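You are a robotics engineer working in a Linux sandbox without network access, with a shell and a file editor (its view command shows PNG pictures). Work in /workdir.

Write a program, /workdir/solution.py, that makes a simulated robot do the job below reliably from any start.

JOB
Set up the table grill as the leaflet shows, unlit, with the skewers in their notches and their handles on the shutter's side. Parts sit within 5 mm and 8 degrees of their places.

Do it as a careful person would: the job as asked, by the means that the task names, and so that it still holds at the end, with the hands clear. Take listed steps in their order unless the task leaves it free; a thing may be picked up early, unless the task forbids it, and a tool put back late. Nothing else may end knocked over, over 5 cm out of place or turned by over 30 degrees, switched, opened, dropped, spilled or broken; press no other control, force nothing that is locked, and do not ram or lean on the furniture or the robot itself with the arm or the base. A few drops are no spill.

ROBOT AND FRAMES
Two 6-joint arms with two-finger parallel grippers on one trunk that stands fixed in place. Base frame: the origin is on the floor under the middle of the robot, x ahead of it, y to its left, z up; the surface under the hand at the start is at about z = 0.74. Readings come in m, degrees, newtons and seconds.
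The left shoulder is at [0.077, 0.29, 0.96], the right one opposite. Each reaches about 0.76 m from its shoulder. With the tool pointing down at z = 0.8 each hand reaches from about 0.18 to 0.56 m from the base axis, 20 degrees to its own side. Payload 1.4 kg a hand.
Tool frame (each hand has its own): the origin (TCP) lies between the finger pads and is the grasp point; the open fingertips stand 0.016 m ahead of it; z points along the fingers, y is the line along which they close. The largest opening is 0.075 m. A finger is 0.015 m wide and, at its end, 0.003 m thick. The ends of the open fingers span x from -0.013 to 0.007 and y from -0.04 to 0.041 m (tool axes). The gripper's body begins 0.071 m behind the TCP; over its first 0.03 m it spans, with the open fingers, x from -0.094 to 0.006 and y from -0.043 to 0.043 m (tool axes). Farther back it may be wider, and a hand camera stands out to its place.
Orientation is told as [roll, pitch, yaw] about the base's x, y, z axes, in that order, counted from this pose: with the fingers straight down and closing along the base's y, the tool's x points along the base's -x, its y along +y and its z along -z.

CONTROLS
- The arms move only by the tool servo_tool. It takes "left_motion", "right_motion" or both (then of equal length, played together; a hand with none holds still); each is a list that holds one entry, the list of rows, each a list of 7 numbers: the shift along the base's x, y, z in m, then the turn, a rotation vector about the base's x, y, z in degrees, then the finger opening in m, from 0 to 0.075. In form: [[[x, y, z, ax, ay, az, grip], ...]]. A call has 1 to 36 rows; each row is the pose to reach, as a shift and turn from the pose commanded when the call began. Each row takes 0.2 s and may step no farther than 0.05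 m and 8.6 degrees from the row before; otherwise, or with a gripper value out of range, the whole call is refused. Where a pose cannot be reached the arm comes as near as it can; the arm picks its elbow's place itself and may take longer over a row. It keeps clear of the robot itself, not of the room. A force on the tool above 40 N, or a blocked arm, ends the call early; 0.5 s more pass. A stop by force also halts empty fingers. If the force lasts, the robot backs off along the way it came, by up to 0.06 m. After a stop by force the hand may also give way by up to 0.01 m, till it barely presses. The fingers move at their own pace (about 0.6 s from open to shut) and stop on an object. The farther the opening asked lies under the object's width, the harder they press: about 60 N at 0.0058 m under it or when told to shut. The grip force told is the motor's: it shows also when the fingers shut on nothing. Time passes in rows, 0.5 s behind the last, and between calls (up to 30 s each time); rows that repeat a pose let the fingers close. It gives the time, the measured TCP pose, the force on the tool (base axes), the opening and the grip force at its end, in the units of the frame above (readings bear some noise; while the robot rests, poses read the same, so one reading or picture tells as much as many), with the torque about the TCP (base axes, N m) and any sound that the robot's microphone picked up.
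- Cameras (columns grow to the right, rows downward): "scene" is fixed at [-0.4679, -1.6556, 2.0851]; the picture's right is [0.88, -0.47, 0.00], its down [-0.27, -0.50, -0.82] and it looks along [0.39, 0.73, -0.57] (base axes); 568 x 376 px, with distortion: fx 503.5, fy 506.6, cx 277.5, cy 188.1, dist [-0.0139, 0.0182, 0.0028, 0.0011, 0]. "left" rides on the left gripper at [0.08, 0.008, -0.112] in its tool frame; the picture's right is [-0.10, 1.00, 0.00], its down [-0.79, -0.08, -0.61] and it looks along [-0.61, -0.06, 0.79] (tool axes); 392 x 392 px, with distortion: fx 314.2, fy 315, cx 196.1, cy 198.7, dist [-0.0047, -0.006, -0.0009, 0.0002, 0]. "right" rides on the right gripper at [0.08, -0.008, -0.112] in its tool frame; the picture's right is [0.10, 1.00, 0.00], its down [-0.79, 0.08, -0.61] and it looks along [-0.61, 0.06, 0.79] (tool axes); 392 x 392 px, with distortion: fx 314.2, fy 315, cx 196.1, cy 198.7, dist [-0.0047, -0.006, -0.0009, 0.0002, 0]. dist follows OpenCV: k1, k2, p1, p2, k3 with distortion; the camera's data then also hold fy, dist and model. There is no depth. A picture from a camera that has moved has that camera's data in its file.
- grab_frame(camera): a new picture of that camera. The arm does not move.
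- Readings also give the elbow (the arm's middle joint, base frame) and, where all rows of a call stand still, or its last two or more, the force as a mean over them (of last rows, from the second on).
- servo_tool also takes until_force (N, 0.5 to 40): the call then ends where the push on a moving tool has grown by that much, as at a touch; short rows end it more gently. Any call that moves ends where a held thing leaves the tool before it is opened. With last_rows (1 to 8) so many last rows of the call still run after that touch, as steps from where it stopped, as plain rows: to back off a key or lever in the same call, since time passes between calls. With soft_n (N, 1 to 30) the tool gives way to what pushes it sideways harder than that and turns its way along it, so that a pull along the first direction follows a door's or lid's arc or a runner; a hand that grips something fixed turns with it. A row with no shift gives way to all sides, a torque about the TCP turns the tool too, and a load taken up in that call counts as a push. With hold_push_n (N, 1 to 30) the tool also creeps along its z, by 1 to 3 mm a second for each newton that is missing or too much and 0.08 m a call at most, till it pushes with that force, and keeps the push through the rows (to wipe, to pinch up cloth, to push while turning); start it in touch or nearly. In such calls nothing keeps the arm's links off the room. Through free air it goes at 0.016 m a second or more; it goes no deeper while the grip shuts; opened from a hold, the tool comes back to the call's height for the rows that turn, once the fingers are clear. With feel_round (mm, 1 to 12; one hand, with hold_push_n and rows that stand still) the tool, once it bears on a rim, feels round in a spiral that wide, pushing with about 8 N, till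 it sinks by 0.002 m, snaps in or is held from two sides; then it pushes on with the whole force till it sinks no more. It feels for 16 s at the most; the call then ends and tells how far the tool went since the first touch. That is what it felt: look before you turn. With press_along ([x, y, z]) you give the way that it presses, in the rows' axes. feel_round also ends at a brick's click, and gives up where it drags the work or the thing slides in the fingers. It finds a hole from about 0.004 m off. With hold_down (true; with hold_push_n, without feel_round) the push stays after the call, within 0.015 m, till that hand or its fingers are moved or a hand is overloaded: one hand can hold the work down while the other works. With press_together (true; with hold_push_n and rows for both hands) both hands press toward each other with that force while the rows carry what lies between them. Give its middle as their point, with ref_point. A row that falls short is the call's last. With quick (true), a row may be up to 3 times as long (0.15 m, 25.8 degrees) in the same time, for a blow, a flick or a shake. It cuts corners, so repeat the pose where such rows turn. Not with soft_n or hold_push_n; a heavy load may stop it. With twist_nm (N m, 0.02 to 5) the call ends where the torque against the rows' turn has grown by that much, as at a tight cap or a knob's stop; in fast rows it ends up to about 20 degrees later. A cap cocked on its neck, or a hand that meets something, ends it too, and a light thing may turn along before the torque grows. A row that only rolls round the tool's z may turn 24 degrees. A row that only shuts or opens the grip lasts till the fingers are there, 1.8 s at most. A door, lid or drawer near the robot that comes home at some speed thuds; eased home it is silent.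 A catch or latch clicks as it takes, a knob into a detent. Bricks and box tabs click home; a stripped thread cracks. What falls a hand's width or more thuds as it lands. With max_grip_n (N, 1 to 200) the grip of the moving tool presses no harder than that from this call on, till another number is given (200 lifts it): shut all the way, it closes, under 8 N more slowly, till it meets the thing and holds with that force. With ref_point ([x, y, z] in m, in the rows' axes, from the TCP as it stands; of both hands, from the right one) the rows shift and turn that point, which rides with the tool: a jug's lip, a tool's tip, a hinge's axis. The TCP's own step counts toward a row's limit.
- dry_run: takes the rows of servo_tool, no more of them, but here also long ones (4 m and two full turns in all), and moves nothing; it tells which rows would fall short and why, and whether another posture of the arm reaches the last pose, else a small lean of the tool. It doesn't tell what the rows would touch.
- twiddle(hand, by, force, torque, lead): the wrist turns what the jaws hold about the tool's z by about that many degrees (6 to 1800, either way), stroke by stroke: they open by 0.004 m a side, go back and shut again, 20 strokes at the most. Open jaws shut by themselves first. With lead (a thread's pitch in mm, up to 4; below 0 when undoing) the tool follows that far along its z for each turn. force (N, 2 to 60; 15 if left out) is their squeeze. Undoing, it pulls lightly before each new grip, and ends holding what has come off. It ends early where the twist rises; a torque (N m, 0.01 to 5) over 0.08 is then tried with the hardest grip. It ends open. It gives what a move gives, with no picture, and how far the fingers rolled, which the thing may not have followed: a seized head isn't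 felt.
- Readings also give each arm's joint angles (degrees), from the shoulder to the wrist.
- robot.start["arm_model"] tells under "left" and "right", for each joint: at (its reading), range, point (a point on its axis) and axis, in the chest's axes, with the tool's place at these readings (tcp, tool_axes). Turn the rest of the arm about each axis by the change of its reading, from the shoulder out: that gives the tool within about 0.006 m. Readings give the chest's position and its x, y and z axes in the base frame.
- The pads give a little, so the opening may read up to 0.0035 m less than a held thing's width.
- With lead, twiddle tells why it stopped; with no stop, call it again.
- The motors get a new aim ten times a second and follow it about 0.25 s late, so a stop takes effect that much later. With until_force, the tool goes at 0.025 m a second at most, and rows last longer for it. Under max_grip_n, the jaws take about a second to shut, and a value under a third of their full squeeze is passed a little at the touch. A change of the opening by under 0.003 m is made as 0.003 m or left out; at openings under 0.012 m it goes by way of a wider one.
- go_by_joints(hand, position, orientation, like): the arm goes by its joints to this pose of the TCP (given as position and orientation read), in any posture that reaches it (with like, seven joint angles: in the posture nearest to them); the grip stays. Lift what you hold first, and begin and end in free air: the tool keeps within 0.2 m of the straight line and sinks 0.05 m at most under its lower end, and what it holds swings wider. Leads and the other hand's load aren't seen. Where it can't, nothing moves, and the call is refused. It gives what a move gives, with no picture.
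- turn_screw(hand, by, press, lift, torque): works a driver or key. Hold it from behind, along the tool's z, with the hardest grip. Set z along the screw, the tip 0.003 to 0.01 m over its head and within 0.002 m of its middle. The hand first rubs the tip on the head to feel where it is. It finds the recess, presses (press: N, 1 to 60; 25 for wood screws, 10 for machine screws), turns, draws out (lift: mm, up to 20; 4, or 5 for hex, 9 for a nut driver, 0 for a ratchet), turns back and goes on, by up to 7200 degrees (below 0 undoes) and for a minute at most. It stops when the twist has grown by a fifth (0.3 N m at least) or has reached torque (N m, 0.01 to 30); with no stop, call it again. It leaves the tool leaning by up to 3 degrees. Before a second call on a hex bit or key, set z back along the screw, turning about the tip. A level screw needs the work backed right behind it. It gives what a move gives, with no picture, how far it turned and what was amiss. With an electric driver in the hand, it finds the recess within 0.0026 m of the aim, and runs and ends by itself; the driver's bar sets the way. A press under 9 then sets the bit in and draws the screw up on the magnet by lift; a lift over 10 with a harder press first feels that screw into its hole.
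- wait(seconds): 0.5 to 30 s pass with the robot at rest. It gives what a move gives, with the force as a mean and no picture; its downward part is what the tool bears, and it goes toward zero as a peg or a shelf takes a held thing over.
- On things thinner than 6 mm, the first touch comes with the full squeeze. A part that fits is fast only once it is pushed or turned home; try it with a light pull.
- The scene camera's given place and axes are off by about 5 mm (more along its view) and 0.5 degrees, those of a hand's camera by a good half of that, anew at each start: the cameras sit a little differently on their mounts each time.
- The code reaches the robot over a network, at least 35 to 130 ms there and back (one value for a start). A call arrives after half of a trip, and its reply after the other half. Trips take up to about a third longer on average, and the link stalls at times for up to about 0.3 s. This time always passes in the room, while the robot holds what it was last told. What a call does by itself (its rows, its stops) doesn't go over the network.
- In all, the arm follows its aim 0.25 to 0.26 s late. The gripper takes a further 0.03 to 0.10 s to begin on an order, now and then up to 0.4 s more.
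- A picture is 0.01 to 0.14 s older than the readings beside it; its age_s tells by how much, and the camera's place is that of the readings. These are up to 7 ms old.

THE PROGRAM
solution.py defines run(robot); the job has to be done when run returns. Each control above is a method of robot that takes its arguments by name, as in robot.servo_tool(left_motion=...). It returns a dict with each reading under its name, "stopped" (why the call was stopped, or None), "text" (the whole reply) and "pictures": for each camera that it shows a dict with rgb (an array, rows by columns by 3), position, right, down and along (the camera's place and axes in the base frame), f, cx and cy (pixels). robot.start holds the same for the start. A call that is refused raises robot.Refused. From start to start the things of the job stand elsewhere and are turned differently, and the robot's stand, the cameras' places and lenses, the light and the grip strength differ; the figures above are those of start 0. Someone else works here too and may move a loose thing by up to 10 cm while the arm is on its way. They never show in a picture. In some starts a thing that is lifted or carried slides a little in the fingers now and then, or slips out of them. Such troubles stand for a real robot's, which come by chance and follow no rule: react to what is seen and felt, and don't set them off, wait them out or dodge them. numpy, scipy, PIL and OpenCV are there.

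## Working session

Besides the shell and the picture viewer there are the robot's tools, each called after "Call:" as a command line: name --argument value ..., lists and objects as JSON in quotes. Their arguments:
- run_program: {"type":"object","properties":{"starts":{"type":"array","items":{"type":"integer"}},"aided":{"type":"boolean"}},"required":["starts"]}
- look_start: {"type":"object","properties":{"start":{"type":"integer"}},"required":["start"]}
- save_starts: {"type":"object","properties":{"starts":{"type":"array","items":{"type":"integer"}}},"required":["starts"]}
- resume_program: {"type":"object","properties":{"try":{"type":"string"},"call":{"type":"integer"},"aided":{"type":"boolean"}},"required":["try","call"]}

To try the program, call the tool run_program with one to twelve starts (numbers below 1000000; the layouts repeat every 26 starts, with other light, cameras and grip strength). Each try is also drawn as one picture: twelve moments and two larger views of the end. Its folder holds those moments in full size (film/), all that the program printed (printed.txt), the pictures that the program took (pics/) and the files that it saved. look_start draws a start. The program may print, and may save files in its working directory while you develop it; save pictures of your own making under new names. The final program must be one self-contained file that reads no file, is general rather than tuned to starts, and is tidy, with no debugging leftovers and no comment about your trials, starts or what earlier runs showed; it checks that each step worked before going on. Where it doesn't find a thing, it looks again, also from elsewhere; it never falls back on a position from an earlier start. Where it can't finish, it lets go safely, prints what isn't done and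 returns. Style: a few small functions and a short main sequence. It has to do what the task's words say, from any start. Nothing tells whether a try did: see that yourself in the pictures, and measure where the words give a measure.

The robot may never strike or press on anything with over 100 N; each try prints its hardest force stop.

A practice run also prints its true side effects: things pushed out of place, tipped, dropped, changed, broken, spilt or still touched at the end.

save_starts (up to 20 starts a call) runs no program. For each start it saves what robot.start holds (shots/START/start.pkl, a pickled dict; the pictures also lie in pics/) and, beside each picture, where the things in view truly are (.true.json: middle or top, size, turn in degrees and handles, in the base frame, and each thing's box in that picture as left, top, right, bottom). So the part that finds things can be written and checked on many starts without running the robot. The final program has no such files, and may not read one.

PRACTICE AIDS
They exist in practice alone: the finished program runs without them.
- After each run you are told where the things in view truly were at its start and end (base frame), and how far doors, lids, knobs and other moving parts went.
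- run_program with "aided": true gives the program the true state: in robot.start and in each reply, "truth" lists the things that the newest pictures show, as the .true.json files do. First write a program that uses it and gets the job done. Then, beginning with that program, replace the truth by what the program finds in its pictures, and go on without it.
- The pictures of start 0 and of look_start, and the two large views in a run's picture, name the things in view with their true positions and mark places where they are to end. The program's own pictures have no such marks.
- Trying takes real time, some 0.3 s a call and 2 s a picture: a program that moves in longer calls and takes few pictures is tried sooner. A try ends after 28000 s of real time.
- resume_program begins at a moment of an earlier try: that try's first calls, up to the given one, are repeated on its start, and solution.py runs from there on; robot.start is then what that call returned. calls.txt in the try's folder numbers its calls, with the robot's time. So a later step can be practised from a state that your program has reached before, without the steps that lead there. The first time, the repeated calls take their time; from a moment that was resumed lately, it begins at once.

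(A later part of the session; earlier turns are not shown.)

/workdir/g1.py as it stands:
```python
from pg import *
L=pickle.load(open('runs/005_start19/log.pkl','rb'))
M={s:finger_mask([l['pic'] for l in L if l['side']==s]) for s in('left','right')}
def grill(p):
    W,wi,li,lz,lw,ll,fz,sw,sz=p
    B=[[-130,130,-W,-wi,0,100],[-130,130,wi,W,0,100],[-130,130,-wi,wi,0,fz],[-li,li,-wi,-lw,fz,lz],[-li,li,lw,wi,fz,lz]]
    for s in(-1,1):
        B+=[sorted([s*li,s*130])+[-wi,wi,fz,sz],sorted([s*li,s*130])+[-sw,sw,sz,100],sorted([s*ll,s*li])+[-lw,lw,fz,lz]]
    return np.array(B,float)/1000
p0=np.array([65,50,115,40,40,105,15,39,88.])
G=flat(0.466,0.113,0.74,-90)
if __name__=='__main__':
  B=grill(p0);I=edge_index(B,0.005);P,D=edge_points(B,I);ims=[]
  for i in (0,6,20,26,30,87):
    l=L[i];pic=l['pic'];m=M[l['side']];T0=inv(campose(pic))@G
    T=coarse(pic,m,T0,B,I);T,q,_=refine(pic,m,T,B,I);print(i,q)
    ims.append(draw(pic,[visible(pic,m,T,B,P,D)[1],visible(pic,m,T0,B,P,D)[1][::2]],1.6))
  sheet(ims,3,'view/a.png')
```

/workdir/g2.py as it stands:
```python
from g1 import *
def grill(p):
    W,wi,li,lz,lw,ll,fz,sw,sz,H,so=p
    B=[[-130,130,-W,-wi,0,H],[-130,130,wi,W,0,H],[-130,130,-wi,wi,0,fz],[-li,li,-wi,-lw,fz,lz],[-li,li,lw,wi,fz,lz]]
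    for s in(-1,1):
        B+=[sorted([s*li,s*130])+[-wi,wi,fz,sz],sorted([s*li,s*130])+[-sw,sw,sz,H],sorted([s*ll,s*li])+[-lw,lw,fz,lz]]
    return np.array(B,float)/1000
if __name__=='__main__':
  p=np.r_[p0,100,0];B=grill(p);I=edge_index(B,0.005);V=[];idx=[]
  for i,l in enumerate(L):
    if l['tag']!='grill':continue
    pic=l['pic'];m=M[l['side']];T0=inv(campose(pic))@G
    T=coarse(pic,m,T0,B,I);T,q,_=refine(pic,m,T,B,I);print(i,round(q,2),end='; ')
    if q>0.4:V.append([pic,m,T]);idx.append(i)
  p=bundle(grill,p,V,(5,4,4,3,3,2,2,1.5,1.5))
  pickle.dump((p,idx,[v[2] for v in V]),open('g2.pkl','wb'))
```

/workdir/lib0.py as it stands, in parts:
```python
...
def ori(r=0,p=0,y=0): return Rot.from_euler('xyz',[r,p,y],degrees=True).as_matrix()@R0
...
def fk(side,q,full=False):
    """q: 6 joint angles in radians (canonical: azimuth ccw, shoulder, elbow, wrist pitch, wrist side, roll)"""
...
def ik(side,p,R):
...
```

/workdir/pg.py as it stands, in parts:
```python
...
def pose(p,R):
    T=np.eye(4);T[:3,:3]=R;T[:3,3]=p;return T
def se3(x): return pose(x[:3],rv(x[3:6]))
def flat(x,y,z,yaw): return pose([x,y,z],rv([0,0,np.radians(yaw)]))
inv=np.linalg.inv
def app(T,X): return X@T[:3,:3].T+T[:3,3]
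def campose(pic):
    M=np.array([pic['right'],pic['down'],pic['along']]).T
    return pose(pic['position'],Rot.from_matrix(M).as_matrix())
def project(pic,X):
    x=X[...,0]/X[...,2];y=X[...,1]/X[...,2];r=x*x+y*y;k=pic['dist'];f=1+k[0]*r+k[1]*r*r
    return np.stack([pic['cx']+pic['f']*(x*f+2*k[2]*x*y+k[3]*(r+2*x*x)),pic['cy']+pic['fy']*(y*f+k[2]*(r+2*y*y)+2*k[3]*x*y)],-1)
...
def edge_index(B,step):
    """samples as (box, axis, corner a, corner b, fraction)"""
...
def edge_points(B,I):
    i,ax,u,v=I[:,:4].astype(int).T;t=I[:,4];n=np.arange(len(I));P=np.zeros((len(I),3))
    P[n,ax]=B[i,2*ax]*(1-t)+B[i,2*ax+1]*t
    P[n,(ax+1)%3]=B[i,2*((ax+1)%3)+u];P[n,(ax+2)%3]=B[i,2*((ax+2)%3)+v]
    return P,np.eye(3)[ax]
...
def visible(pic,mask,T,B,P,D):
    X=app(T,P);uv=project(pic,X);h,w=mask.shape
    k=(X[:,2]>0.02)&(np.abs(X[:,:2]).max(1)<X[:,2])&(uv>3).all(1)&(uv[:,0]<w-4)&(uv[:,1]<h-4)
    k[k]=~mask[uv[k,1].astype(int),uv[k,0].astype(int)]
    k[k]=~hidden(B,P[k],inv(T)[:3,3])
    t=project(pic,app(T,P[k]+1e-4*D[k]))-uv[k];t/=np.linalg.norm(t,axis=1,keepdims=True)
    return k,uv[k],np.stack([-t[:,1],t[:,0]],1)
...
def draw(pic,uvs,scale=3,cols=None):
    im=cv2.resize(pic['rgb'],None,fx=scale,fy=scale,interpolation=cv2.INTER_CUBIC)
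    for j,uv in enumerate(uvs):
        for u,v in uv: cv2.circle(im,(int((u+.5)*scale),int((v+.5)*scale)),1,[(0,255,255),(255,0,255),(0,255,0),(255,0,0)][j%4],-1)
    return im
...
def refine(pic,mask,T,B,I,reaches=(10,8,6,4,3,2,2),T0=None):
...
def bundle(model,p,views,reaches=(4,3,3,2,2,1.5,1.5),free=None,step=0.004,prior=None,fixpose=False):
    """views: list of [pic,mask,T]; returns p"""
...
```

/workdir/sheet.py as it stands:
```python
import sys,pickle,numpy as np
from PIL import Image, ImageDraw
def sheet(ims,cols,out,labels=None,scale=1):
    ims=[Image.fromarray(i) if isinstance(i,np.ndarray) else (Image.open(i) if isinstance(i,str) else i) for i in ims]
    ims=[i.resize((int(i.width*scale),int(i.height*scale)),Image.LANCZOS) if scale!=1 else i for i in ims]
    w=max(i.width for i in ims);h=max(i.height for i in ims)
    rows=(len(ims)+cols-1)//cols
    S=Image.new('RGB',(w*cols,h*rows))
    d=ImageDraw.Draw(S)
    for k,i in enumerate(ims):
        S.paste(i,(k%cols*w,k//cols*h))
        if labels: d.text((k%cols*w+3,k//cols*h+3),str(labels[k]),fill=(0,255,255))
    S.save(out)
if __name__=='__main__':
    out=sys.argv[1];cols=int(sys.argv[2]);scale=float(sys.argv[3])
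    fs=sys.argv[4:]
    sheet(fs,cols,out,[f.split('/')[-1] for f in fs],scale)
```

```bash
cd /workdir; cat > g3.py <<'E'
from g2 import *
p,idx,Ts=pickle.load(open('g2.pkl','rb'))
dz=100-p[9];p[[3,6,8,9]]+=dz
V=[[L[i]['pic'],M[L[i]['side']],T@se3([0,0,-dz/1000,0,0,0])] for i,T in zip(idx,Ts)]
p=bundle(grill,p,V,(1.5,1.5,1.2,1.2),free=range(9))
pickle.dump((p,idx,[v[2] for v in V]),open('g3.pkl','wb'))
G=flat(0.465,0.113,0.74,-90)
ims=[];lab=[]
for i,v in zip(idx,V):
    C=G@inv(v[2]);C0=campose(v[0]);r=L[i]['read'];s=L[i]['side'];T0=pose(r[s+'_position'],ori(*r[s+'_orientation']))
    T=C@inv(C0)@T0
    print(i,s,np.degrees(ik(s,T0[:3,3],T0[:3,:3])).round(0),'tcp',(T[:3,3]-T0[:3,3])*1e3,'rot',np.degrees(Rot.from_matrix(T[:3,:3]@T0[:3,:3].T).as_rotvec()),'dq',np.degrees(ik(s,T[:3,3],T[:3,:3])-ik(s,T0[:3,3],T0[:3,:3])).round(1) if ik(s,T[:3,3],T[:3,:3]) is not None else '')
    u,w=project(v[0],app(v[2],np.array([0,-.07,.03])))
    if 50<u<340 and 25<w<150 and len(ims)<12 and inv(v[2])[1,3]<-.07:
        ims.append(Image.fromarray(v[0]['rgb']).crop((int(u)-65,int(w)-50,int(u)+65,int(w)+50)).point(lambda x:255*(x/255)**.65));lab.append(i)
sheet(ims,4,'view/a.png',lab,3.6)
E
python3 g3.py
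```

```text
1.5 [ 65.8   49.83 114.09  46.21  39.64 101.94  20.5   37.6   86.62 100.     0.  ] med 0.14
1.5 [ 65.8   49.82 114.09  46.22  39.64 101.92  20.53  37.59  86.62 100.     0.  ] med 0.13
1.2 [ 65.82  49.84 114.08  46.23  39.63 101.91  20.55  37.6   86.63 100.     0.  ] med 0.14
1.2 [ 65.83  49.85 114.08  46.24  39.62 101.89  20.56  37.61  86.63 100.     0.  ] med 0.14
sd [0.01 0.01 0.01 0.02 0.01 0.02 0.03 0.02 0.04]
0 left [-27.  21.  89.  58.  -5.  -2.] tcp [-0.12 -0.33  0.76] rot [-0.63  1.06  1.25] dq [ 0.4  0.7 -1.2  1.2  0.9 -1. ]
1 left [-35.  30.  79.  60. -10.  -9.] tcp [-0.51  0.96 -0.24] rot [-0.46  1.    1.06] dq [ 0.5  0.5 -0.7  1.   0.8 -0.7]
2 left [-27.  39.  68.  63.  -2.   4.] tcp [ 1.56 -1.71 -8.8 ] rot [-1.43 -0.65  0.41] dq [ 0.3 -0.6  3.  -3.6  1.  -0.3]
3 left [-19.  44.  63.  66.  15.  -3.] tcp [1.71 2.16 1.64] rot [-0.46  1.25  1.41] dq [ 0.7  1.1 -2.1  1.8  0.7 -0.8]
4 left [-17.  25.  74.  75.  12.  14.] tcp [ 0.05 -2.05  1.9 ] rot [-0.58  1.4   1.31] dq [ 0.2  1.2 -2.   1.7  0.8 -1.2]
5 left [-21.  27.  72.  71.   7. -39.] tcp [2.97 2.86 1.72] rot [-0.5   0.96  1.47] dq [ 0.9  0.9 -1.6  1.3  0.7 -0.7]
6 left [-21.  19.  90.  56.   9. -59.] tcp [3.1  4.49 0.64] rot [-0.32  1.01  1.36] dq [ 1.   0.7 -1.   1.1  0.5 -0.5]
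7 left [ -3.  14.  94.  58.  22. -76.] tcp [3.56 4.98 1.32] rot [-0.73  1.19  1.46] dq [ 1.1  1.  -1.4  1.3  0.7 -0.6]
8 left [-28.  24.  93.  50. -15. -95.] tcp [1.51 5.39 0.45] rot [-0.37  0.78  1.09] dq [ 1.   0.2 -0.5  0.9  0.6 -0.3]
9 left [ -39.   18.   92.   54.  -14. -100.] tcp [ 1.79  5.06 -1.41] rot [0.27 0.74 1.08] dq [ 0.7  0.3 -0.3  0.9  0.1 -0.4]
10 left [-44.  16.  93.  60. -27. -94.] tcp [ 2.69  4.75 -0.74] rot [-0.05  0.44  1.36] dq [ 0.9  0.2 -0.3  0.6  0.3 -0.6]
11 left [-49.  13. 103.  49. -30. -71.] tcp [ 1.83  3.99 -1.19] rot [0.07 0.37 1.08] dq [ 0.7  0.2 -0.   0.4  0.1 -0.5]
12 left [-47.  11. 110.  41. -33. -42.] tcp [ 0.4   1.66 -1.33] rot [-0.24  0.48  0.62] dq [ 0.5  0.2 -0.1  0.3  0.4 -0.4]
13 left [-49.   7. 117.  41. -38. -35.] tcp [ 1.26  2.01 -1.41] rot [-0.18  0.44  0.98] dq [ 0.6  0.4 -0.3  0.4  0.3 -0.6]
14 left [-49.   2. 126.  28. -36. -23.] tcp [ 0.22  0.46 -1.74] rot [-0.25  0.53  0.52] dq [ 0.4  0.4 -0.2  0.3  0.5 -0.5]
15 left [-35.  -1. 113.  46. -12. -25.] tcp [-0.61  1.09 -0.81] rot [-0.29  0.8   0.87] dq [ 0.4  0.3 -0.3  0.6  0.5 -0.7]
16 left [-14.   7. 113.  35.   4. -33.] tcp [0.81 2.38 1.93] rot [-0.82  0.84  1.01] dq [ 0.8  0.3 -0.8  1.1  0.8 -0.6]
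17 left [-31.  20. 101.  32.  -1.  -9.] tcp [-0.11  2.36  0.03] rot [-0.69  1.37  0.95] dq [ 0.8  0.4 -0.7  1.2  1.1 -0.7]
18 left [-26.  22.  97.  42.   1.  32.] tcp [-1.56 -0.19 -0.47] rot [-0.63  1.47  0.99] dq [ 0.4  0.7 -1.1  1.5  0.9 -1. ]
19 left [-15.  20. 101.  43.  12.  40.] tcp [-1.64  0.6   0.93] rot [-0.68  1.63  1.24] dq [ 0.5  0.7 -1.3  1.8  0.8 -1. ]
20 left [-16.   5. 110.  44.   5.  48.] tcp [-1.82 -0.1  -0.34] rot [-1.19  1.51  1.35] dq [ 0.6  0.6 -1.   1.3  1.2 -1.2]
21 left [-14.  -9. 120.  42.   8.  65.] tcp [-3.59  0.01 -1.44] rot [-0.89  1.53  0.81] dq [ 0.4  0.3 -0.4  1.2  0.9 -0.9]
22 left [-13.   7. 116.  33.  21.  78.] tcp [-4.36  0.14 -0.35] rot [-0.67  1.83  0.85] dq [ 0.2  0.2 -0.6  1.6  0.8 -1.1]
23 left [-11.  25.  92.  51.  32.  76.] tcp [-4.1 -0.8  2. ] rot [-0.41  1.68  0.84] dq [ 0.   0.1 -0.7  1.5  0.5 -1.1]
24 left [-14.  25.  86.  60.  19.  90.] tcp [-4.03  2.56 -0.42] rot [-0.62  1.66  1.41] dq [ 0.6  0.2 -0.4  1.3  0.8 -1.1]
25 left [-15.  27.  85.  59.  16.  64.] tcp [-2.81  1.17  0.76] rot [-0.66  1.56  1.35] dq [ 0.5  0.4 -0.9  1.5  0.9 -1.1]
26 left [-24.  12.  89.  65.   1.  69.] tcp [-3.21  2.32 -0.94] rot [-0.91  1.78  1.06] dq [ 0.8  0.5 -0.8  1.6  1.5 -0.6]
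27 left [-38.  14.  96.  56. -12.  55.] tcp [-3.5   1.42 -1.53] rot [-0.23  1.49  1.11] dq [ 0.3  0.5 -0.7  1.5  0.9 -1.1]
28 left [-37.  13. 108.  46. -21.  72.] tcp [1.92 0.15 5.19] rot [0.48 5.04 1.39] dq [ 1.2  3.6 -7.3  8.3  2.5 -0.7]
29 left [-20.  11.  95.  59.   4.  30.] tcp [-1.59 -0.52  0.4 ] rot [-0.73  1.38  1.02] dq [ 0.4  0.7 -1.1  1.3  1.  -0.9]
30 left [-23.  47.  53.  74.  16.  48.] tcp [-1.67  1.78  1.04] rot [-0.09  1.4   1.75] dq [ 0.4  0.8 -1.5  1.6  0.5 -1.5]
31 left [ -3.  50.  60.  78.  19. -57.] tcp [4.73 2.73 0.78] rot [-0.5   0.43  1.49] dq [ 0.7  1.1 -1.8  0.9  0.6 -0.8]
32 left [ -8.  46.  63.  78.   8. -70.] tcp [ 4.75  3.06 -0.02] rot [-0.65  0.49  1.54] dq [ 0.8  1.2 -1.8  1.   0.8 -0.6]
33 left [-37.  44.  56.  75. -17. -62.] tcp [ 2.03  2.25 -1.35] rot [-0.03  0.59  1.27] dq [ 0.5  0.9 -1.2  1.   0.3 -0.8]
34 left [-19.  30.  76.  74.  -5. -94.] tcp [ 2.8   6.03 -0.02] rot [-0.05  0.53  1.55] dq [ 1.   0.5 -0.7  0.8  0.2 -0.5]
35 left [ -23.   33.   79.   69.   -8. -103.] tcp [2.49 6.62 0.97] rot [-0.31  0.44  1.41] dq [ 1.1  0.1 -0.4  0.6  0.5 -0.3]
36 left [ -32.   28.   83.   66.  -20. -110.] tcp [1.62 4.55 0.04] rot [0.18 0.58 1.29] dq [ 0.7  0.5 -0.8  1.1  0.1 -0.7]
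37 left [ -4.  -7. 125.  37.  18. -99.] tcp [1.94 5.49 0.6 ] rot [-0.78  1.17  1.48] dq [ 1.2  0.6 -0.7  1.1  0.7 -0.6]
38 left [-23.  -7. 128.  26.  -1.  -8.] tcp [-0.6   1.14  0.58] rot [-0.86  1.16  0.9 ] dq [ 0.7  0.3 -0.7  1.1  1.  -0.8]
39 left [-30.  -4. 125.  28. -11.   2.] tcp [-0.88  1.12 -0.52] rot [-0.84  1.03  0.76] dq [ 0.7  0.2 -0.4  0.8  1.  -0.7]
60 right [42. 28. 79. 49. -3. -2.] tcp [-2.11  0.23 -1.87] rot [-0.    0.84  3.88] dq [-0.3  0.5 -0.5  0.9 -2.2 -3.6]
61 right [ 44.  31.  77.  49.  -2. -25.] tcp [-1.32 -0.3  -2.52] rot [0.2  1.37 3.56] dq [-0.6  0.5 -0.4  1.  -2.6 -3.4]
62 right [ 46.  41.  67.  44.  -2. -20.] tcp [-0.61 -3.08 -4.23] rot [-0.23  0.97  3.95] dq [-0.7  0.3  0.2  0.6 -2.6 -3.9]
63 right [ 45.  34.  67.  58.  -5. -32.] tcp [-3.    0.54 -3.99] rot [0.25 1.2  4.01] dq [-0.3  0.3  0.2  0.6 -2.5 -3.7]
64 right [ 37.  33.  67.  58. -12. -47.] tcp [-2.44  0.46 -3.25] rot [0.48 0.79 3.57] dq [-0.4  0.2  0.2  0.7 -2.2 -3.4]
65 right [ 37.  26.  84.  44. -10. -62.] tcp [-3.49  0.2  -3.94] rot [0.2  0.7  3.74] dq [-0.4 -0.   0.7  0.5 -2.3 -3.6]
66 right [ 37.  36.  78.  39. -15.  14.] tcp [-1.82  3.42 -0.81] rot [-0.28 -0.07  3.34] dq [ 0.3  1.2 -2.   1.7 -1.1 -2.9]
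67 right [ 43.  38.  76.  34. -12.   8.] tcp [-1.6  -1.55 -2.56] rot [-0.08  0.05  3.81] dq [-0.4  0.5 -0.4  0.8 -2.1 -3.7]
68 right [ 35.  42.  71.  39. -24.  -5.] tcp [-0.77 -2.4  -0.91] rot [ 0.73 -0.3   3.32] dq [-0.5  0.3 -0.3  0.8 -2.2 -3.6]
69 right [45. 25. 93. 28. -3. -0.] tcp [-2.62 -1.12 -3.69] rot [-0.51  0.51  4.12] dq [-0.4  0.4 -0.1  0.7 -2.5 -3.8]
70 right [54. 21. 89. 46. 17. 21.] tcp [-1.91 -0.72 -5.12] rot [-1.29  1.47  3.8 ] dq [-0.3  0.7 -0.2  0.4 -2.1 -3.7]
71 right [58. 30. 74. 56. 23. 33.] tcp [-1.17 -1.51 -5.54] rot [-1.44  1.74  3.86] dq [-0.4  0.6 -0.   0.  -2.1 -4.1]
72 right [48. 28. 75. 55.  5. 32.] tcp [-0.99 -0.53 -3.73] rot [-0.46  1.02  3.67] dq [-0.3  0.9 -0.6  0.5 -1.9 -3.6]
73 right [50. 43. 60. 52.  8. 22.] tcp [ 0.92 10.25 -6.81] rot [-1.81  1.08  2.71] dq [ 0.6  5.3 -8.1  4.7 -0.6 -2.1]
74 right [56. 48. 57. 53. 21.  9.] tcp [-0.7  -1.45 -6.72] rot [-1.35  2.05  3.56] dq [-0.4  1.  -0.6  0.7 -2.3 -3.6]
75 right [51. 46. 55. 64. 19. 48.] tcp [-2.22 -0.15 -5.45] rot [-0.98  1.83  3.79] dq [-0.2  1.2 -1.   0.6 -1.8 -3.8]
76 right [56. 40. 57. 61. 12. 88.] tcp [ 0.15 -3.46 -6.5 ] rot [-1.39  1.11  3.57] dq [-0.7  1.1 -0.9  0.8 -1.7 -4.1]
77 right [ 49.  38.  73.  49.   8. 102.] tcp [-0.69 -4.22 -5.73] rot [-1.02  1.08  3.58] dq [-0.8  0.9 -0.7  0.7 -1.6 -4.1]
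78 right [ 33.  30.  78.  48. -17.  93.] tcp [ 0.13 -3.   -1.47] rot [ 0.07 -0.11  3.11] dq [-0.8  1.1 -1.4  1.4 -1.5 -3.7]
79 right [ 30.  32.  88.  37. -22.  91.] tcp [-1.38 -2.81 -0.19] rot [ 0.39 -0.38  3.22] dq [-0.7  0.7 -1.   1.2 -1.6 -3.8]
80 right [ 26.  38.  79.  44. -25.  89.] tcp [ 0.65 -4.08  0.45] rot [ 0.56 -0.32  2.77] dq [-0.8  1.  -1.7  1.7 -1.5 -3.7]
81 right [ 37.  42.  57.  63. -18.  70.] tcp [-0.12 -1.63 -0.52] rot [0.7  0.05 3.09] dq [-0.5  1.2 -1.7  1.2 -1.6 -3.4]
82 right [ 39.  58.  37.  68. -15.  90.] tcp [ 1.05 -5.54 -2.32] rot [0.3  0.15 3.44] dq [-0.9  2.  -3.2  2.3 -1.6 -4.2]
83 right [56. 56. 41. 72. 30. 82.] tcp [-1.46 -2.74 -8.98] rot [-1.6   2.72  3.09] dq [-0.6  1.6 -1.4  0.8 -2.  -3.9]
84 right [64. 29. 81. 52. 29. 93.] tcp [-2.11 -2.9  -7.95] rot [-2.54  1.54  3.49] dq [-0.5  0.9 -0.3  0.4 -1.5 -4.2]
85 right [58. 24. 87. 46. 23. 61.] tcp [  2.5   -8.29 -11.94] rot [-0.65  0.91  5.56] dq [-1.7 -1.1  4.3 -4.7 -3.3 -7. ]
86 right [47. 28. 89. 37. 13. 66.] tcp [-1.22 -2.85 -3.86] rot [-1.18  0.96  3.69] dq [-0.6  0.6 -0.5  0.5 -1.7 -4. ]
87 right [46. 21. 97. 35.  9. 65.] tcp [-3.39 -0.69 -3.21] rot [-1.12  0.78  3.74] dq [-0.2  0.7 -0.6  0.8 -1.6 -3.6]
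88 right [ 56.  43.  51.  68.  13. -37.] tcp [-2.    0.97 -6.53] rot [-0.88  2.4   3.36] dq [-0.3  1.1 -1.1  1.4 -2.5 -3.1]
89 right [ 44.  54.  46.  59. -16. -47.] tcp [-1.9  -0.91 -4.12] rot [0.3  0.49 3.54] dq [-0.3  0.3  0.3  0.6 -1.9 -3.6]
```

View /workdir/view/a.png

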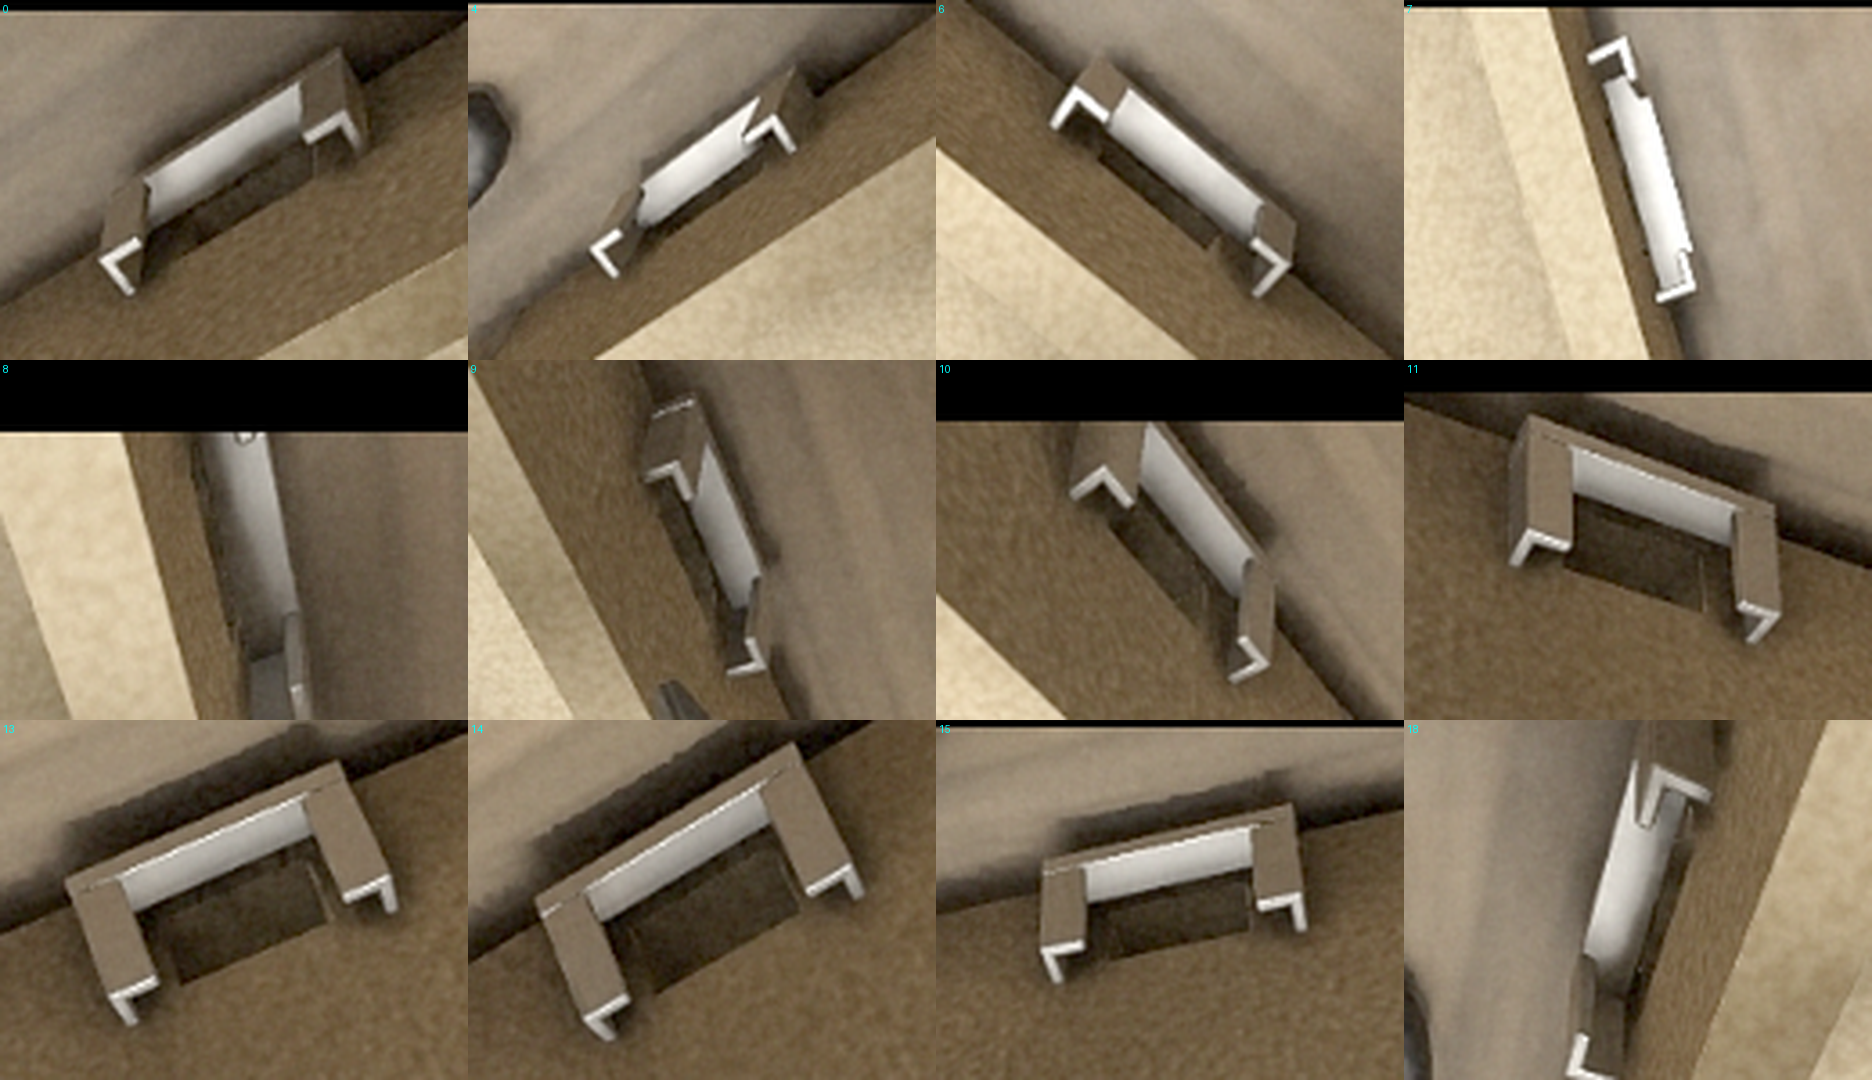

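```bash
cd /workdir; cat > g4.py <<'E'
from g2 import *
p,idx,Ts=pickle.load(open('g3.pkl','rb'))
def grill2(q):
    a,b,c,d,e,zb,z0,z1,s0,s1,t0,t1=q
    B=[[-b,b,-d,-66,zb,z0]]
    for s in(-1,1):
        B+=[sorted([s*a,s*b])+[-d,-66,z0,z1],sorted([s*c,s*b])+[-d,-e,z0,z1],sorted([s*s0,s*s1])+[-66.6,-65,t0,t1]]
    return np.vstack([grill(p),np.array(B,float)/1000])
if __name__=='__main__':
  V=[[L[i]['pic'],M[L[i]['side']],T] for i,T in zip(idx,Ts) if i not in(2,28,73,85,82)]
  # triangulate by eye: print the ray hits of the guide plane
  q=np.array([29.5,31.5,21,76.5,74.5,13,16,44,85,95,10,80.])
  q=bundle(grill2,q,V,(6,5,4,3,3,2,2,1.5,1.2,1.2),fixpose=True,step=0.003)
  B=grill2(q);I=edge_index(B,0.002);P,D=edge_points(B,I)
  sheet([draw(V[i][0],[visible(V[i][0],V[i][1],V[i][2],B,P,D)[1]],4)[:600,200:1400] for i in (10,12,13,3)],1,'view/a.png',None,0.8)
  pickle.dump(q,open('g4.pkl','wb'))
E
python3 g4.py
cat > e1.py <<'E'
from g2 import *
p,idx,Ts=pickle.load(open('g3.pkl','rb'))
MOUNT={}
for s in('left','right'):
    A=[inv(pose(l['read'][s+'_position'],ori(*l['read'][s+'_orientation'])))@campose(l['pic']) for l in L if l['side']==s]
    MOUNT[s]=pose(np.mean([a[:3,3] for a in A],0),Rot.from_matrix([a[:3,:3] for a in A]).mean().as_matrix())
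    print(s,MOUNT[s][:3,3]*1e3,Rot.from_matrix(MOUNT[s][:3,:3]).as_euler('xyz',degrees=True),np.std([a[:3,3] for a in A],0)*1e3)
from g2 import grill
B=grill(p);I=edge_index(B,0.004);P,D=edge_points(B,I)
data=[];Q={}
for i,l in enumerate(L):
    s=l['side'];T=campose(l['pic'])@inv(MOUNT[s]);Q[i]=ik(s,T[:3,3],T[:3,:3])
for i,T in zip(idx,Ts):
    if i in(2,28,73,85,82):continue
    l=L[i];s=l['side'];T,q,H=refine(l['pic'],M[s],T,B,I,(2,1.5))
    data.append((i,s,Q[i],T,np.linalg.cholesky(H/H[5,5]*1e4*4).T))
def grav(s,q):
    p,R,pts,ax=fk(s,q,True)
    cm=[(1.5,(pts[1]+pts[2])/2,1),(1.0,(pts[2]+pts[3])/2,2),(0.45,pts[4],3),(0.4,pts[4]+R@[0,0,.02],4),(0.6,pts[4]+R@[0,0,0.09],5)]
    return np.array([sum(np.cross(c-pts[j],[0,0,-9.81*m])@ax[j] for m,c,k in cm if k>=j) for j in range(6)])
def fit(mode,show=False):
    def res(x,raw=False):
        G=flat(0.465+x[0]*1e-3,0.113+x[1]*1e-3,0.74,-90+x[2]);out=[]
        for i,s,q,T,W in data:
            y=x[3:].reshape(2,-1)[int(s=='right')]
            dq=np.radians(y[:6]);
            if 'g' in mode:dq=dq+np.radians(y[12:18])*grav(s,q)
            if 'b' in mode and i>0 and L[i-1]['side']==s:dq=dq+np.radians(y[18:24])*np.sign(q-Q[i-1])
            if 's' in mode:dq=dq+y[24:30]*0.01*(q-np.radians([0,25,85,55,0,0]))
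            C=pose(*fk(s,q+dq))@MOUNT[s]@se3(np.r_[y[6:9]*1e-3,np.radians(y[9:12])])
            E=inv(C)@G@inv(T);e=np.r_[E[:3,3],Rot.from_matrix(E[:3,:3]).as_rotvec()]
            if raw: out.append((app(E,np.array([0,-.03,.16]))-[0,-.03,.16])*1e3)
            else: out.append(W@e)
        if raw:return np.array(out)
        y=x[3:].reshape(2,-1)
        return np.r_[np.concatenate(out),x[:3]/[1,.5,.3]*.3,(y/np.r_[[3]*6,[3]*3,[.4]*3,[1]*6,[1]*6,[3]*6]).ravel()*.3]
    r=least_squares(res,np.zeros(63),loss='soft_l1',f_scale=0.5,max_nfev=12)
    e=res(r.x,True);print(mode,'cost',round(r.cost,1),'rms',np.sqrt((e**2).mean(0)),'max',np.abs(e).max(0),'G',r.x[:3])
    for y in r.x[3:].reshape(2,-1):print('   off',y[:6],'cam',y[6:12],'g',y[12:18],'b',y[18:24],'s',y[24:])
if __name__=='__main__':
  for m in('','g','gb','gbs'):fit(m)
E
time python3 e1.py
```

```text
6 [29.39 31.76 20.94 76.6  74.47 12.27 16.4  44.73 84.32 95.83  7.88 83.71] med 0.17
5 [29.34 31.81 20.94 76.67 74.45 11.99 16.48 44.86 84.16 96.08  7.84 84.25] med 0.16
4 [29.32 31.83 20.97 76.72 74.41 11.99 16.52 44.89 84.11 96.15  7.87 84.34] med 0.16
3 [29.29 31.85 21.01 76.76 74.38 12.01 16.54 44.91 84.09 96.19  7.9  84.32] med 0.15
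3 [29.28 31.86 21.02 76.78 74.36 12.03 16.55 44.92 84.08 96.2   7.91 84.32] med 0.15
2 [29.26 31.87 21.07 76.82 74.34 12.04 16.57 44.94 84.09 96.21  7.89 84.19] med 0.15
2 [29.25 31.87 21.09 76.83 74.33 12.06 16.58 44.95 84.09 96.22  7.89 84.08] med 0.15
1.5 [29.22 31.88 21.12 76.86 74.33 12.05 16.6  44.97 84.09 96.22  7.88 83.93] med 0.15
1.2 [29.2  31.88 21.14 76.87 74.32 12.04 16.62 44.99 84.1  96.21  7.88 83.84] med 0.15
1.2 [29.18 31.88 21.15 76.88 74.32 12.05 16.63 45.   84.12 96.21  7.88 83.8 ] med 0.15
sd [0.03 0.01 0.02 0.01 0.02 0.04 0.03 0.03 0.02 0.02 0.07 0.05]
left [  80.45    7.69 -111.77] [-37.76  -0.04  95.68] [0.46 0.61 0.29]
right [  79.88   -8.   -111.75] [-37.75  -0.05  84.49] [0.35 0.29 0.22]
 cost 65.9 rms [1.01 0.87 0.75] max [3.67 2.28 2.95] G [-1.38  1.33  0.66]
   off [ 0.88  0.38  0.16  0.58  0.77 -1.19] cam [-1.08  2.91 -0.95 -0.41 -0.14 -0.08] g [ 0. -0. -0. -0.  0. -0.] b [ 0.  0.  0. -0. -0.  0.] s [-0. -0.  0. -0.  0.  0.]
   off [-0.67  1.06 -0.55  0.85 -2.42 -4.31] cam [ 2.42  1.13 -0.56 -0.55  0.22 -0.02] g [0. 0. 0. 0. 0. 0.] b [0. 0. 0. 0. 0. 0.] s [0. 0. 0. 0. 0. 0.]
g cost 92.8 rms [1.13 1.25 0.9 ] max [3.33 2.57 2.8 ] G [-0.38 -0.04 -0.4 ]
   off [ 0.82  0.18 -0.09  0.71  0.81 -0.33] cam [-0.19  0.41  0.21 -0.59 -0.4  -0.15] g [-0.    0.03 -0.04  0.43  0.03 -0.  ] b [-0.  0. -0.  0. -0. -0.] s [-0. -0. -0.  0.  0. -0.]
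   off [-0.63  0.33  0.15  0.5  -2.06 -1.87] cam [-0.09  0.32  0.09 -0.48  1.02 -1.31] g [ 0.    0.01  0.03 -0.15  0.59  0.  ] b [0. 0. 0. 0. 0. 0.] s [0. 0. 0. 0. 0. 0.]
gb cost 160.5 rms [1.76 2.04 1.39] max [4.34 5.42 3.68] G [-0.15 -0.04 -0.7 ]
   off [ 0.58  0.04 -0.02  0.27  0.49 -0.27] cam [-0.12  0.2   0.09 -0.61 -0.34 -0.27] g [ 0.    0.02  0.03  0.28 -0.06  0.  ] b [-0.05 -0.13 -0.1  -0.05 -0.06  0.02] s [ 0.  0.  0. -0. -0. -0.]
   off [ 0.19  0.1   0.03  0.11 -0.67 -1.03] cam [ 0.03  0.11  0.02 -0.22  0.86 -0.72] g [-0.    0.04  0.02 -0.01  0.19  0.  ] b [ 0.   -0.18  0.11  0.04 -0.29  0.08] s [0. 0. 0. 0. 0. 0.]
gbs cost 71.7 rms [1.07 1.01 0.87] max [3.41 2.03 2.48] G [-0.44 -0.04 -0.35]
   off [ 0.74  0.21 -0.13  0.73  0.75 -0.42] cam [-0.21  0.44  0.19 -0.6  -0.33 -0.16] g [-0.    0.03 -0.06  0.63 -0.02  0.  ] b [-0.05 -0.1  -0.07 -0.04 -0.05 -0.06] s [-0.   -0.19 -0.03  0.05  0.03  0.03]
   off [-0.68  0.23  0.14  0.54 -2.15 -1.98] cam [-0.16  0.32  0.09 -0.46  1.04 -1.25] g [-0.    0.02  0.01 -0.11  0.43 -0.  ] b [-0.02 -0.15 -0.06 -0.04 -0.14 -0.1 ] s [-0.04 -0.1   0.01  0.2  -0.45 -0.04]
real	1m45.764s
user	1m49.224s
sys	0m0.132s
```

View /workdir/view/a.png

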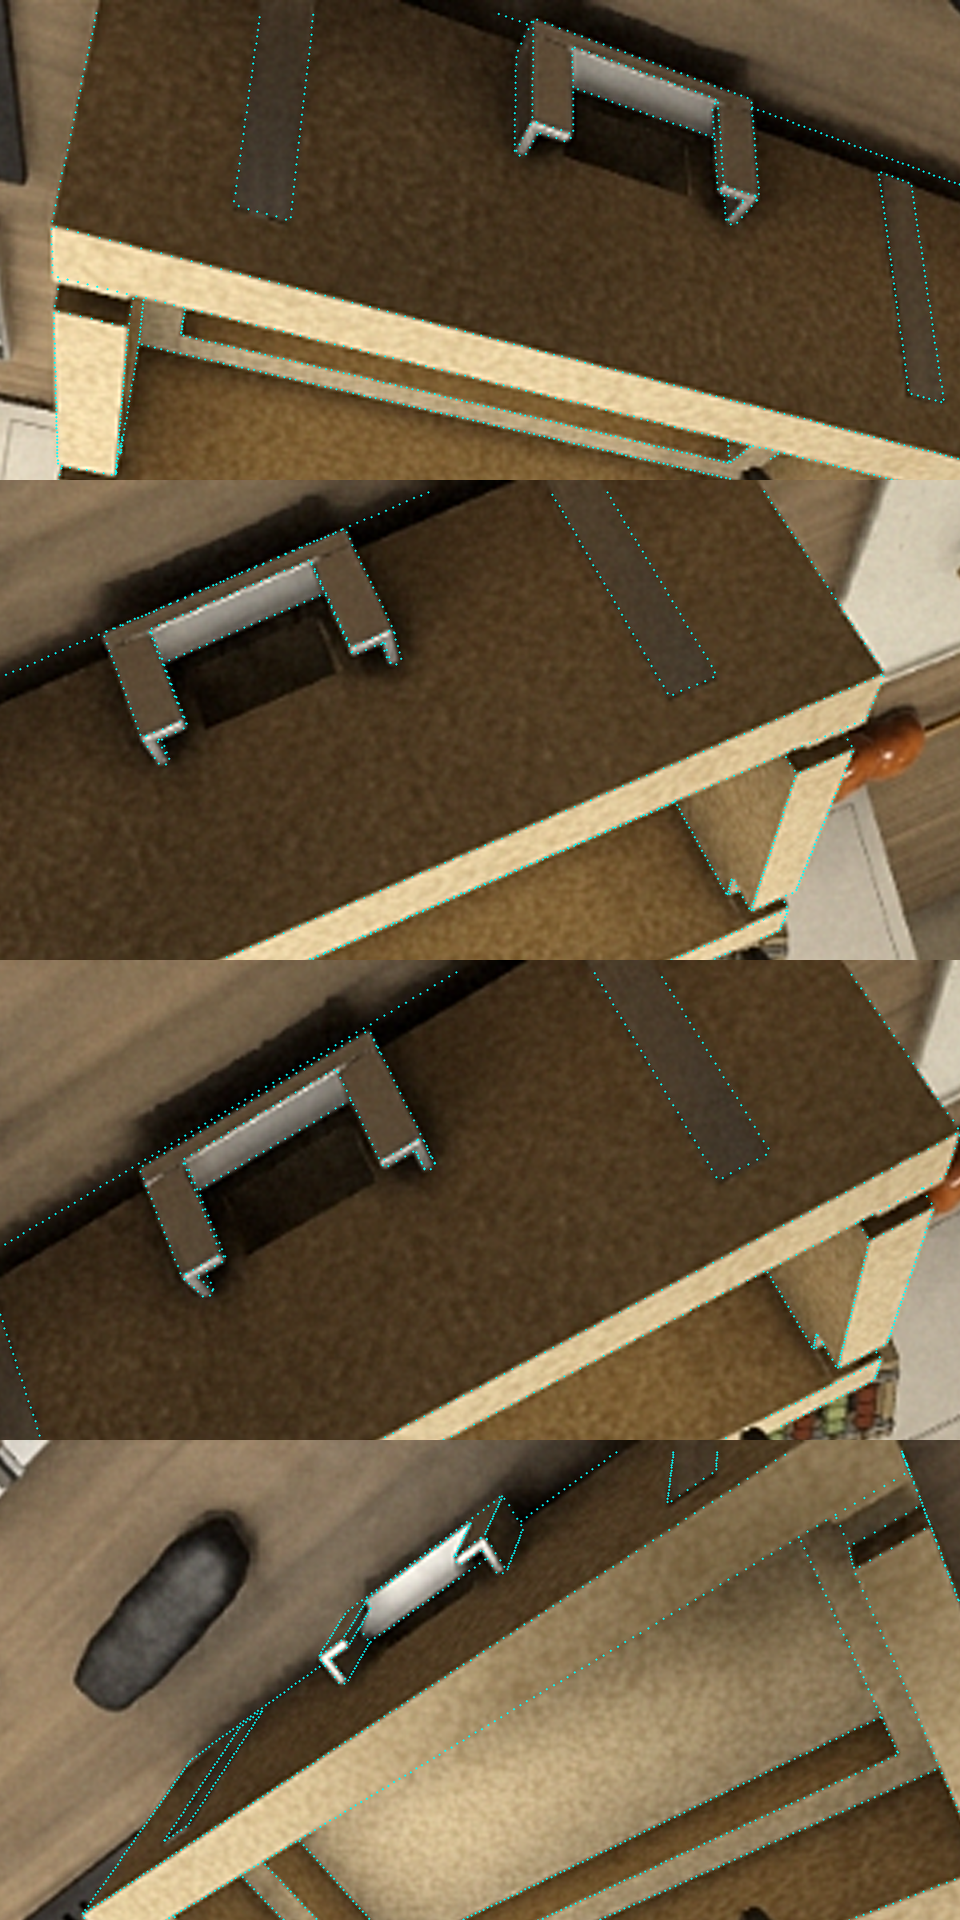

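```bash
cd /workdir; cat > e2.py <<'E'
from g4 import *
q4=pickle.load(open('g4.pkl','rb'))
def rv(v):return cv2.Rodrigues(np.array(v,float))[0]
import kin;kin.rv=rv
import pg;pg.rv=rv
MOUNT={}
for s in('left','right'):
    A=[inv(pose(l['read'][s+'_position'],ori(*l['read'][s+'_orientation'])))@campose(l['pic']) for l in L if l['side']==s]
    MOUNT[s]=pose(np.mean([a[:3,3] for a in A],0),Rot.from_matrix([a[:3,:3] for a in A]).mean().as_matrix())
B=grill2(q4);B[:3,4]=0.006;I=edge_index(B,0.004);P,D=edge_points(B,I);k=P[:,2]>0.01;I=I[k]
data=[];Q={}
for i,l in enumerate(L):
    s=l['side'];T=campose(l['pic'])@inv(MOUNT[s]);Q[i]=ik(s,T[:3,3],T[:3,:3])
for i,T in zip(idx,Ts):
    if i in(2,28,73,85,82):continue
    l=L[i];s=l['side'];T,q,H=refine(l['pic'],M[s],T,B,I,(2,1.5,1.5))
    C=inv(H+np.eye(6))*4+np.diag([1e-4**2]*3+[3e-4**2]*3)
    data.append((i,s,Q[i],T,np.linalg.cholesky(inv(C)).T))
def grav(s,q):
    p,R,pts,ax=fk(s,q,True)
    cm=[(1.5,(pts[1]+pts[2])/2,1),(1.0,(pts[2]+pts[3])/2,2),(0.45,pts[4],3),(0.4,pts[4]+R@[0,0,.02],4),(0.6,pts[4]+R@[0,0,0.09],5)]
    return np.array([sum(np.cross(c-pts[j],[0,0,-9.81*m])@ax[j] for m,c,k in cm if k>=j) for j in range(6)])
GR={d[0]:grav(d[1],d[2]) for d in data}
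def fit(mode,side):
    def res(x,raw=False):
        G=flat(0.465+x[0]*1e-3,0.113+x[1]*1e-3,0.74,-90+x[2]);out=[];y=x[3:]
        for i,s,q,T,W in data:
            if s!=side:continue
            dq=np.radians(y[:6]);
            if 'g' in mode:dq=dq+np.radians(y[12:18])*GR[i]
            if 'b' in mode and i>0 and L[i-1]['side']==s:dq=dq+np.radians(y[18:24])*np.sign(q-Q[i-1])
            if 'l' in mode:dq=dq+np.radians(y[30:36])*np.tanh(GR[i]/0.05)
            if 's' in mode:dq=dq+y[24:30]*0.01*(q-np.radians([0,25,85,55,0,0]))
            C=pose(*fk(s,q+dq))@MOUNT[s]@se3(np.r_[y[6:9]*1e-3,np.radians(y[9:12])])
            E=inv(C)@G@inv(T);e=np.r_[E[:3,3],cv2.Rodrigues(E[:3,:3])[0].ravel()]
            if raw: out.append(np.r_[(app(E,np.array([0,-.03,.16]))-[0,-.03,.16])*1e3,np.degrees(e[3:])])
            else: out.append(W@e)
        if raw:return np.array(out)
        return np.r_[np.concatenate(out),x[:3]/[.5,.3,.1],(y/np.r_[[3]*6,[3]*3,[1]*3,[1]*6,[1]*6,[3]*6,[1]*6])]
    x=np.zeros(39)
    for it in range(4):
        r=res(x);J=np.stack([(res(x+e*1e-3)-r)/1e-3 for e in np.eye(39)],1);x-=np.linalg.lstsq(J,r,rcond=None)[0]
    e=res(x,True);print(side,mode,'cost',round((res(x)**2).sum()),'n',len(e)*6,'rms',np.sqrt((e**2).mean(0)),'G',x[:3])
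    y=x[3:];print('   off',y[:6],'cam',y[6:12],*[(m,y[k:k+6].round(2)) for m,k in(('g',12),('b',18),('s',24),('l',30)) if m in mode])
for side in('left','right'):
  for m in('','g','b','s','l','gb','gbs','gbsl'):fit(m,side)
E
time python3 e2.py
```

```text
left  cost 1840 n 228 rms [0.73 0.87 0.69 0.26 0.24 0.21] G [-2.49 -0.22  0.5 ]
   off [ 0.65  0.24  0.24  0.61  0.78 -1.38] cam [-1.19  2.56 -0.63 -0.4  -0.18  0.05]
left g cost 1685 n 228 rms [0.71 0.85 0.66 0.27 0.21 0.2 ] G [-2.36 -0.09  0.38]
   off [ 0.7  -0.23 -0.09  0.67  0.82 -1.21] cam [-1.13  1.86  0.27 -0.4  -0.19  0.05] ('g', array([0.  , 0.04, 0.05, 0.35, 0.2 , 0.  ]))
left b cost 1510 n 228 rms [0.68 0.79 0.67 0.24 0.22 0.19] G [-2.52 -0.13  0.43]
   off [ 0.62  0.23  0.2   0.67  0.73 -1.32] cam [-1.11  2.2  -0.61 -0.44 -0.2   0.02] ('b', array([-0.07, -0.06, -0.05, -0.04, -0.07,  0.01]))
left s cost 1764 n 228 rms [0.73 0.86 0.7  0.28 0.24 0.19] G [-3.03 -0.04  0.43]
   off [ 0.72  0.14  0.6   0.34  0.81 -1.3 ] cam [-1.13  3.36 -1.18 -0.33 -0.19  0.04] ('s', array([ 0.25,  0.11, -0.16, -0.07,  0.47,  0.01]))
left l cost 1518 n 228 rms [0.67 0.84 0.61 0.23 0.17 0.16] G [-1.66 -0.07  0.27]
   off [ 0.67  0.22  0.03  0.58  0.75 -1.08] cam [-0.83  1.89  0.12 -0.41 -0.21 -0.04] ('l', array([0.  , 0.02, 0.  , 0.21, 0.02, 0.  ]))
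left gb cost 1340 n 228 rms [0.67 0.74 0.65 0.25 0.18 0.17] G [-1.94 -0.09  0.33]
   off [ 0.68 -0.07 -0.22  0.71  0.76 -1.17] cam [-1.05  1.69  0.08 -0.42 -0.21  0.01] ('g', array([ 0.  ,  0.04,  0.04,  0.36, -0.02, -0.  ])) ('b', array([-0.06, -0.07, -0.04, -0.04, -0.08, -0.  ]))
left gbs cost 1237 n 228 rms [0.63 0.75 0.61 0.24 0.19 0.14] G [-2.61  0.    0.34]
   off [ 0.81 -1.5   1.09  0.69  0.76 -1.19] cam [-1.01  1.    1.17 -0.38 -0.2   0.  ] ('g', array([-0.  ,  0.17, -0.19,  0.76,  2.42, -0.  ])) ('b', array([-0.09, -0.07, -0.04, -0.04, -0.09, -0.01])) ('s', array([ 0.71, -1.06,  0.54,  0.75,  2.5 , -0.02]))
left gbsl cost 1122 n 228 rms [0.6  0.76 0.58 0.23 0.17 0.14] G [-2.21  0.04  0.26]
   off [ 0.8  -0.62 -0.05  0.89  0.75 -1.09] cam [-0.85  0.76  1.33 -0.39 -0.21 -0.04] ('g', array([-0.  ,  0.09, -0.01,  0.2 ,  0.99, -0.  ])) ('b', array([-0.09, -0.06, -0.03, -0.03, -0.09, -0.02])) ('s', array([ 0.63,  0.06,  0.66,  0.32,  1.49, -0.  ])) ('l', array([-0.  , -0.07, -0.01,  0.14,  0.1 ,  0.  ]))
right  cost 1525 n 162 rms [1.01 0.96 0.73 0.32 0.18 0.14] G [0.68 0.   0.19]
   off [-0.92  1.02 -0.4   0.64 -2.45 -3.57] cam [ 1.39  1.56 -0.54 -0.45  0.55 -0.5 ]
right g cost 1394 n 162 rms [0.94 0.91 0.79 0.3  0.18 0.14] G [ 0.66 -0.02  0.21]
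   off [-0.95  0.54  2.97  0.41 -2.46 -3.6 ] cam [ 1.43 -0.35  1.23 -0.52  0.57 -0.51] ('g', array([-0.  ,  0.02, -0.67,  1.18,  0.75,  0.  ]))
right b cost 1129 n 162 rms [0.87 0.9  0.68 0.26 0.17 0.13] G [1.21 0.31 0.11]
   off [-0.88  1.14 -0.62  0.71 -2.36 -3.5 ] cam [ 1.3   1.5  -0.58 -0.42  0.57 -0.45] ('b', array([-0.04, -0.06,  0.01, -0.03, -0.1 , -0.08]))
right s cost 1473 n 162 rms [0.92 0.96 0.71 0.31 0.15 0.15] G [-0.32 -0.35  0.18]
   off [-0.99  0.47  0.01  0.7  -2.44 -3.52] cam [ 1.38  0.48  0.81 -0.45  0.56 -0.49] ('s', array([ 0.25,  0.65,  0.16, -0.04, -0.47, -0.08]))
right l cost 1495 n 162 rms [1.04 0.95 0.7  0.33 0.2  0.15] G [0.89 0.03 0.23]
   off [-0.94  1.05 -0.41  0.49 -2.47 -3.61] cam [ 1.38  2.21 -1.16 -0.42  0.55 -0.51] ('l', array([-0.  ,  0.12, -0.05,  0.05, -0.07,  0.  ]))
right gb cost 995 n 162 rms [0.79 0.86 0.68 0.25 0.16 0.13] G [ 0.35 -0.07  0.15]
   off [-0.88  0.18  2.4   0.34 -2.37 -3.52] cam [ 1.37  0.3   0.68 -0.44  0.58 -0.47] ('g', array([-0.  ,  0.06, -0.52,  0.89,  0.57, -0.  ])) ('b', array([-0.03, -0.07,  0.01, -0.02, -0.08, -0.09]))
right gbs cost 972 n 162 rms [0.8  0.81 0.69 0.24 0.16 0.13] G [ 0.26 -0.12  0.17]
   off [-0.86  1.52  1.72  0.01 -2.36 -3.53] cam [ 1.26  0.92  0.27 -0.41  0.58 -0.44] ('g', array([-0.  , -0.09, -0.36,  1.17,  1.11, -0.  ])) ('b', array([-0.03, -0.06,  0.  , -0.02, -0.08, -0.09])) ('s', array([ 0.01,  1.73,  0.14,  0.69,  0.71, -0.04]))
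right gbsl cost 881 n 162 rms [0.75 0.79 0.65 0.24 0.15 0.14] G [ 0.12 -0.17  0.17]
   off [-0.97  0.73  1.79  0.1  -2.33 -3.52] cam [ 1.24  0.81  0.34 -0.38  0.57 -0.44] ('g', array([-0.  , -0.02, -0.4 ,  0.96,  1.61, -0.  ])) ('b', array([-0.05, -0.06,  0.  , -0.03, -0.1 , -0.07])) ('s', array([ 0.29,  0.82,  0.07,  0.51,  0.09, -0.03])) ('l', array([ 0.  ,  0.08,  0.2 ,  0.01, -0.23,  0.  ]))
real	0m22.032s
user	0m22.672s
sys	0m0.219s
```

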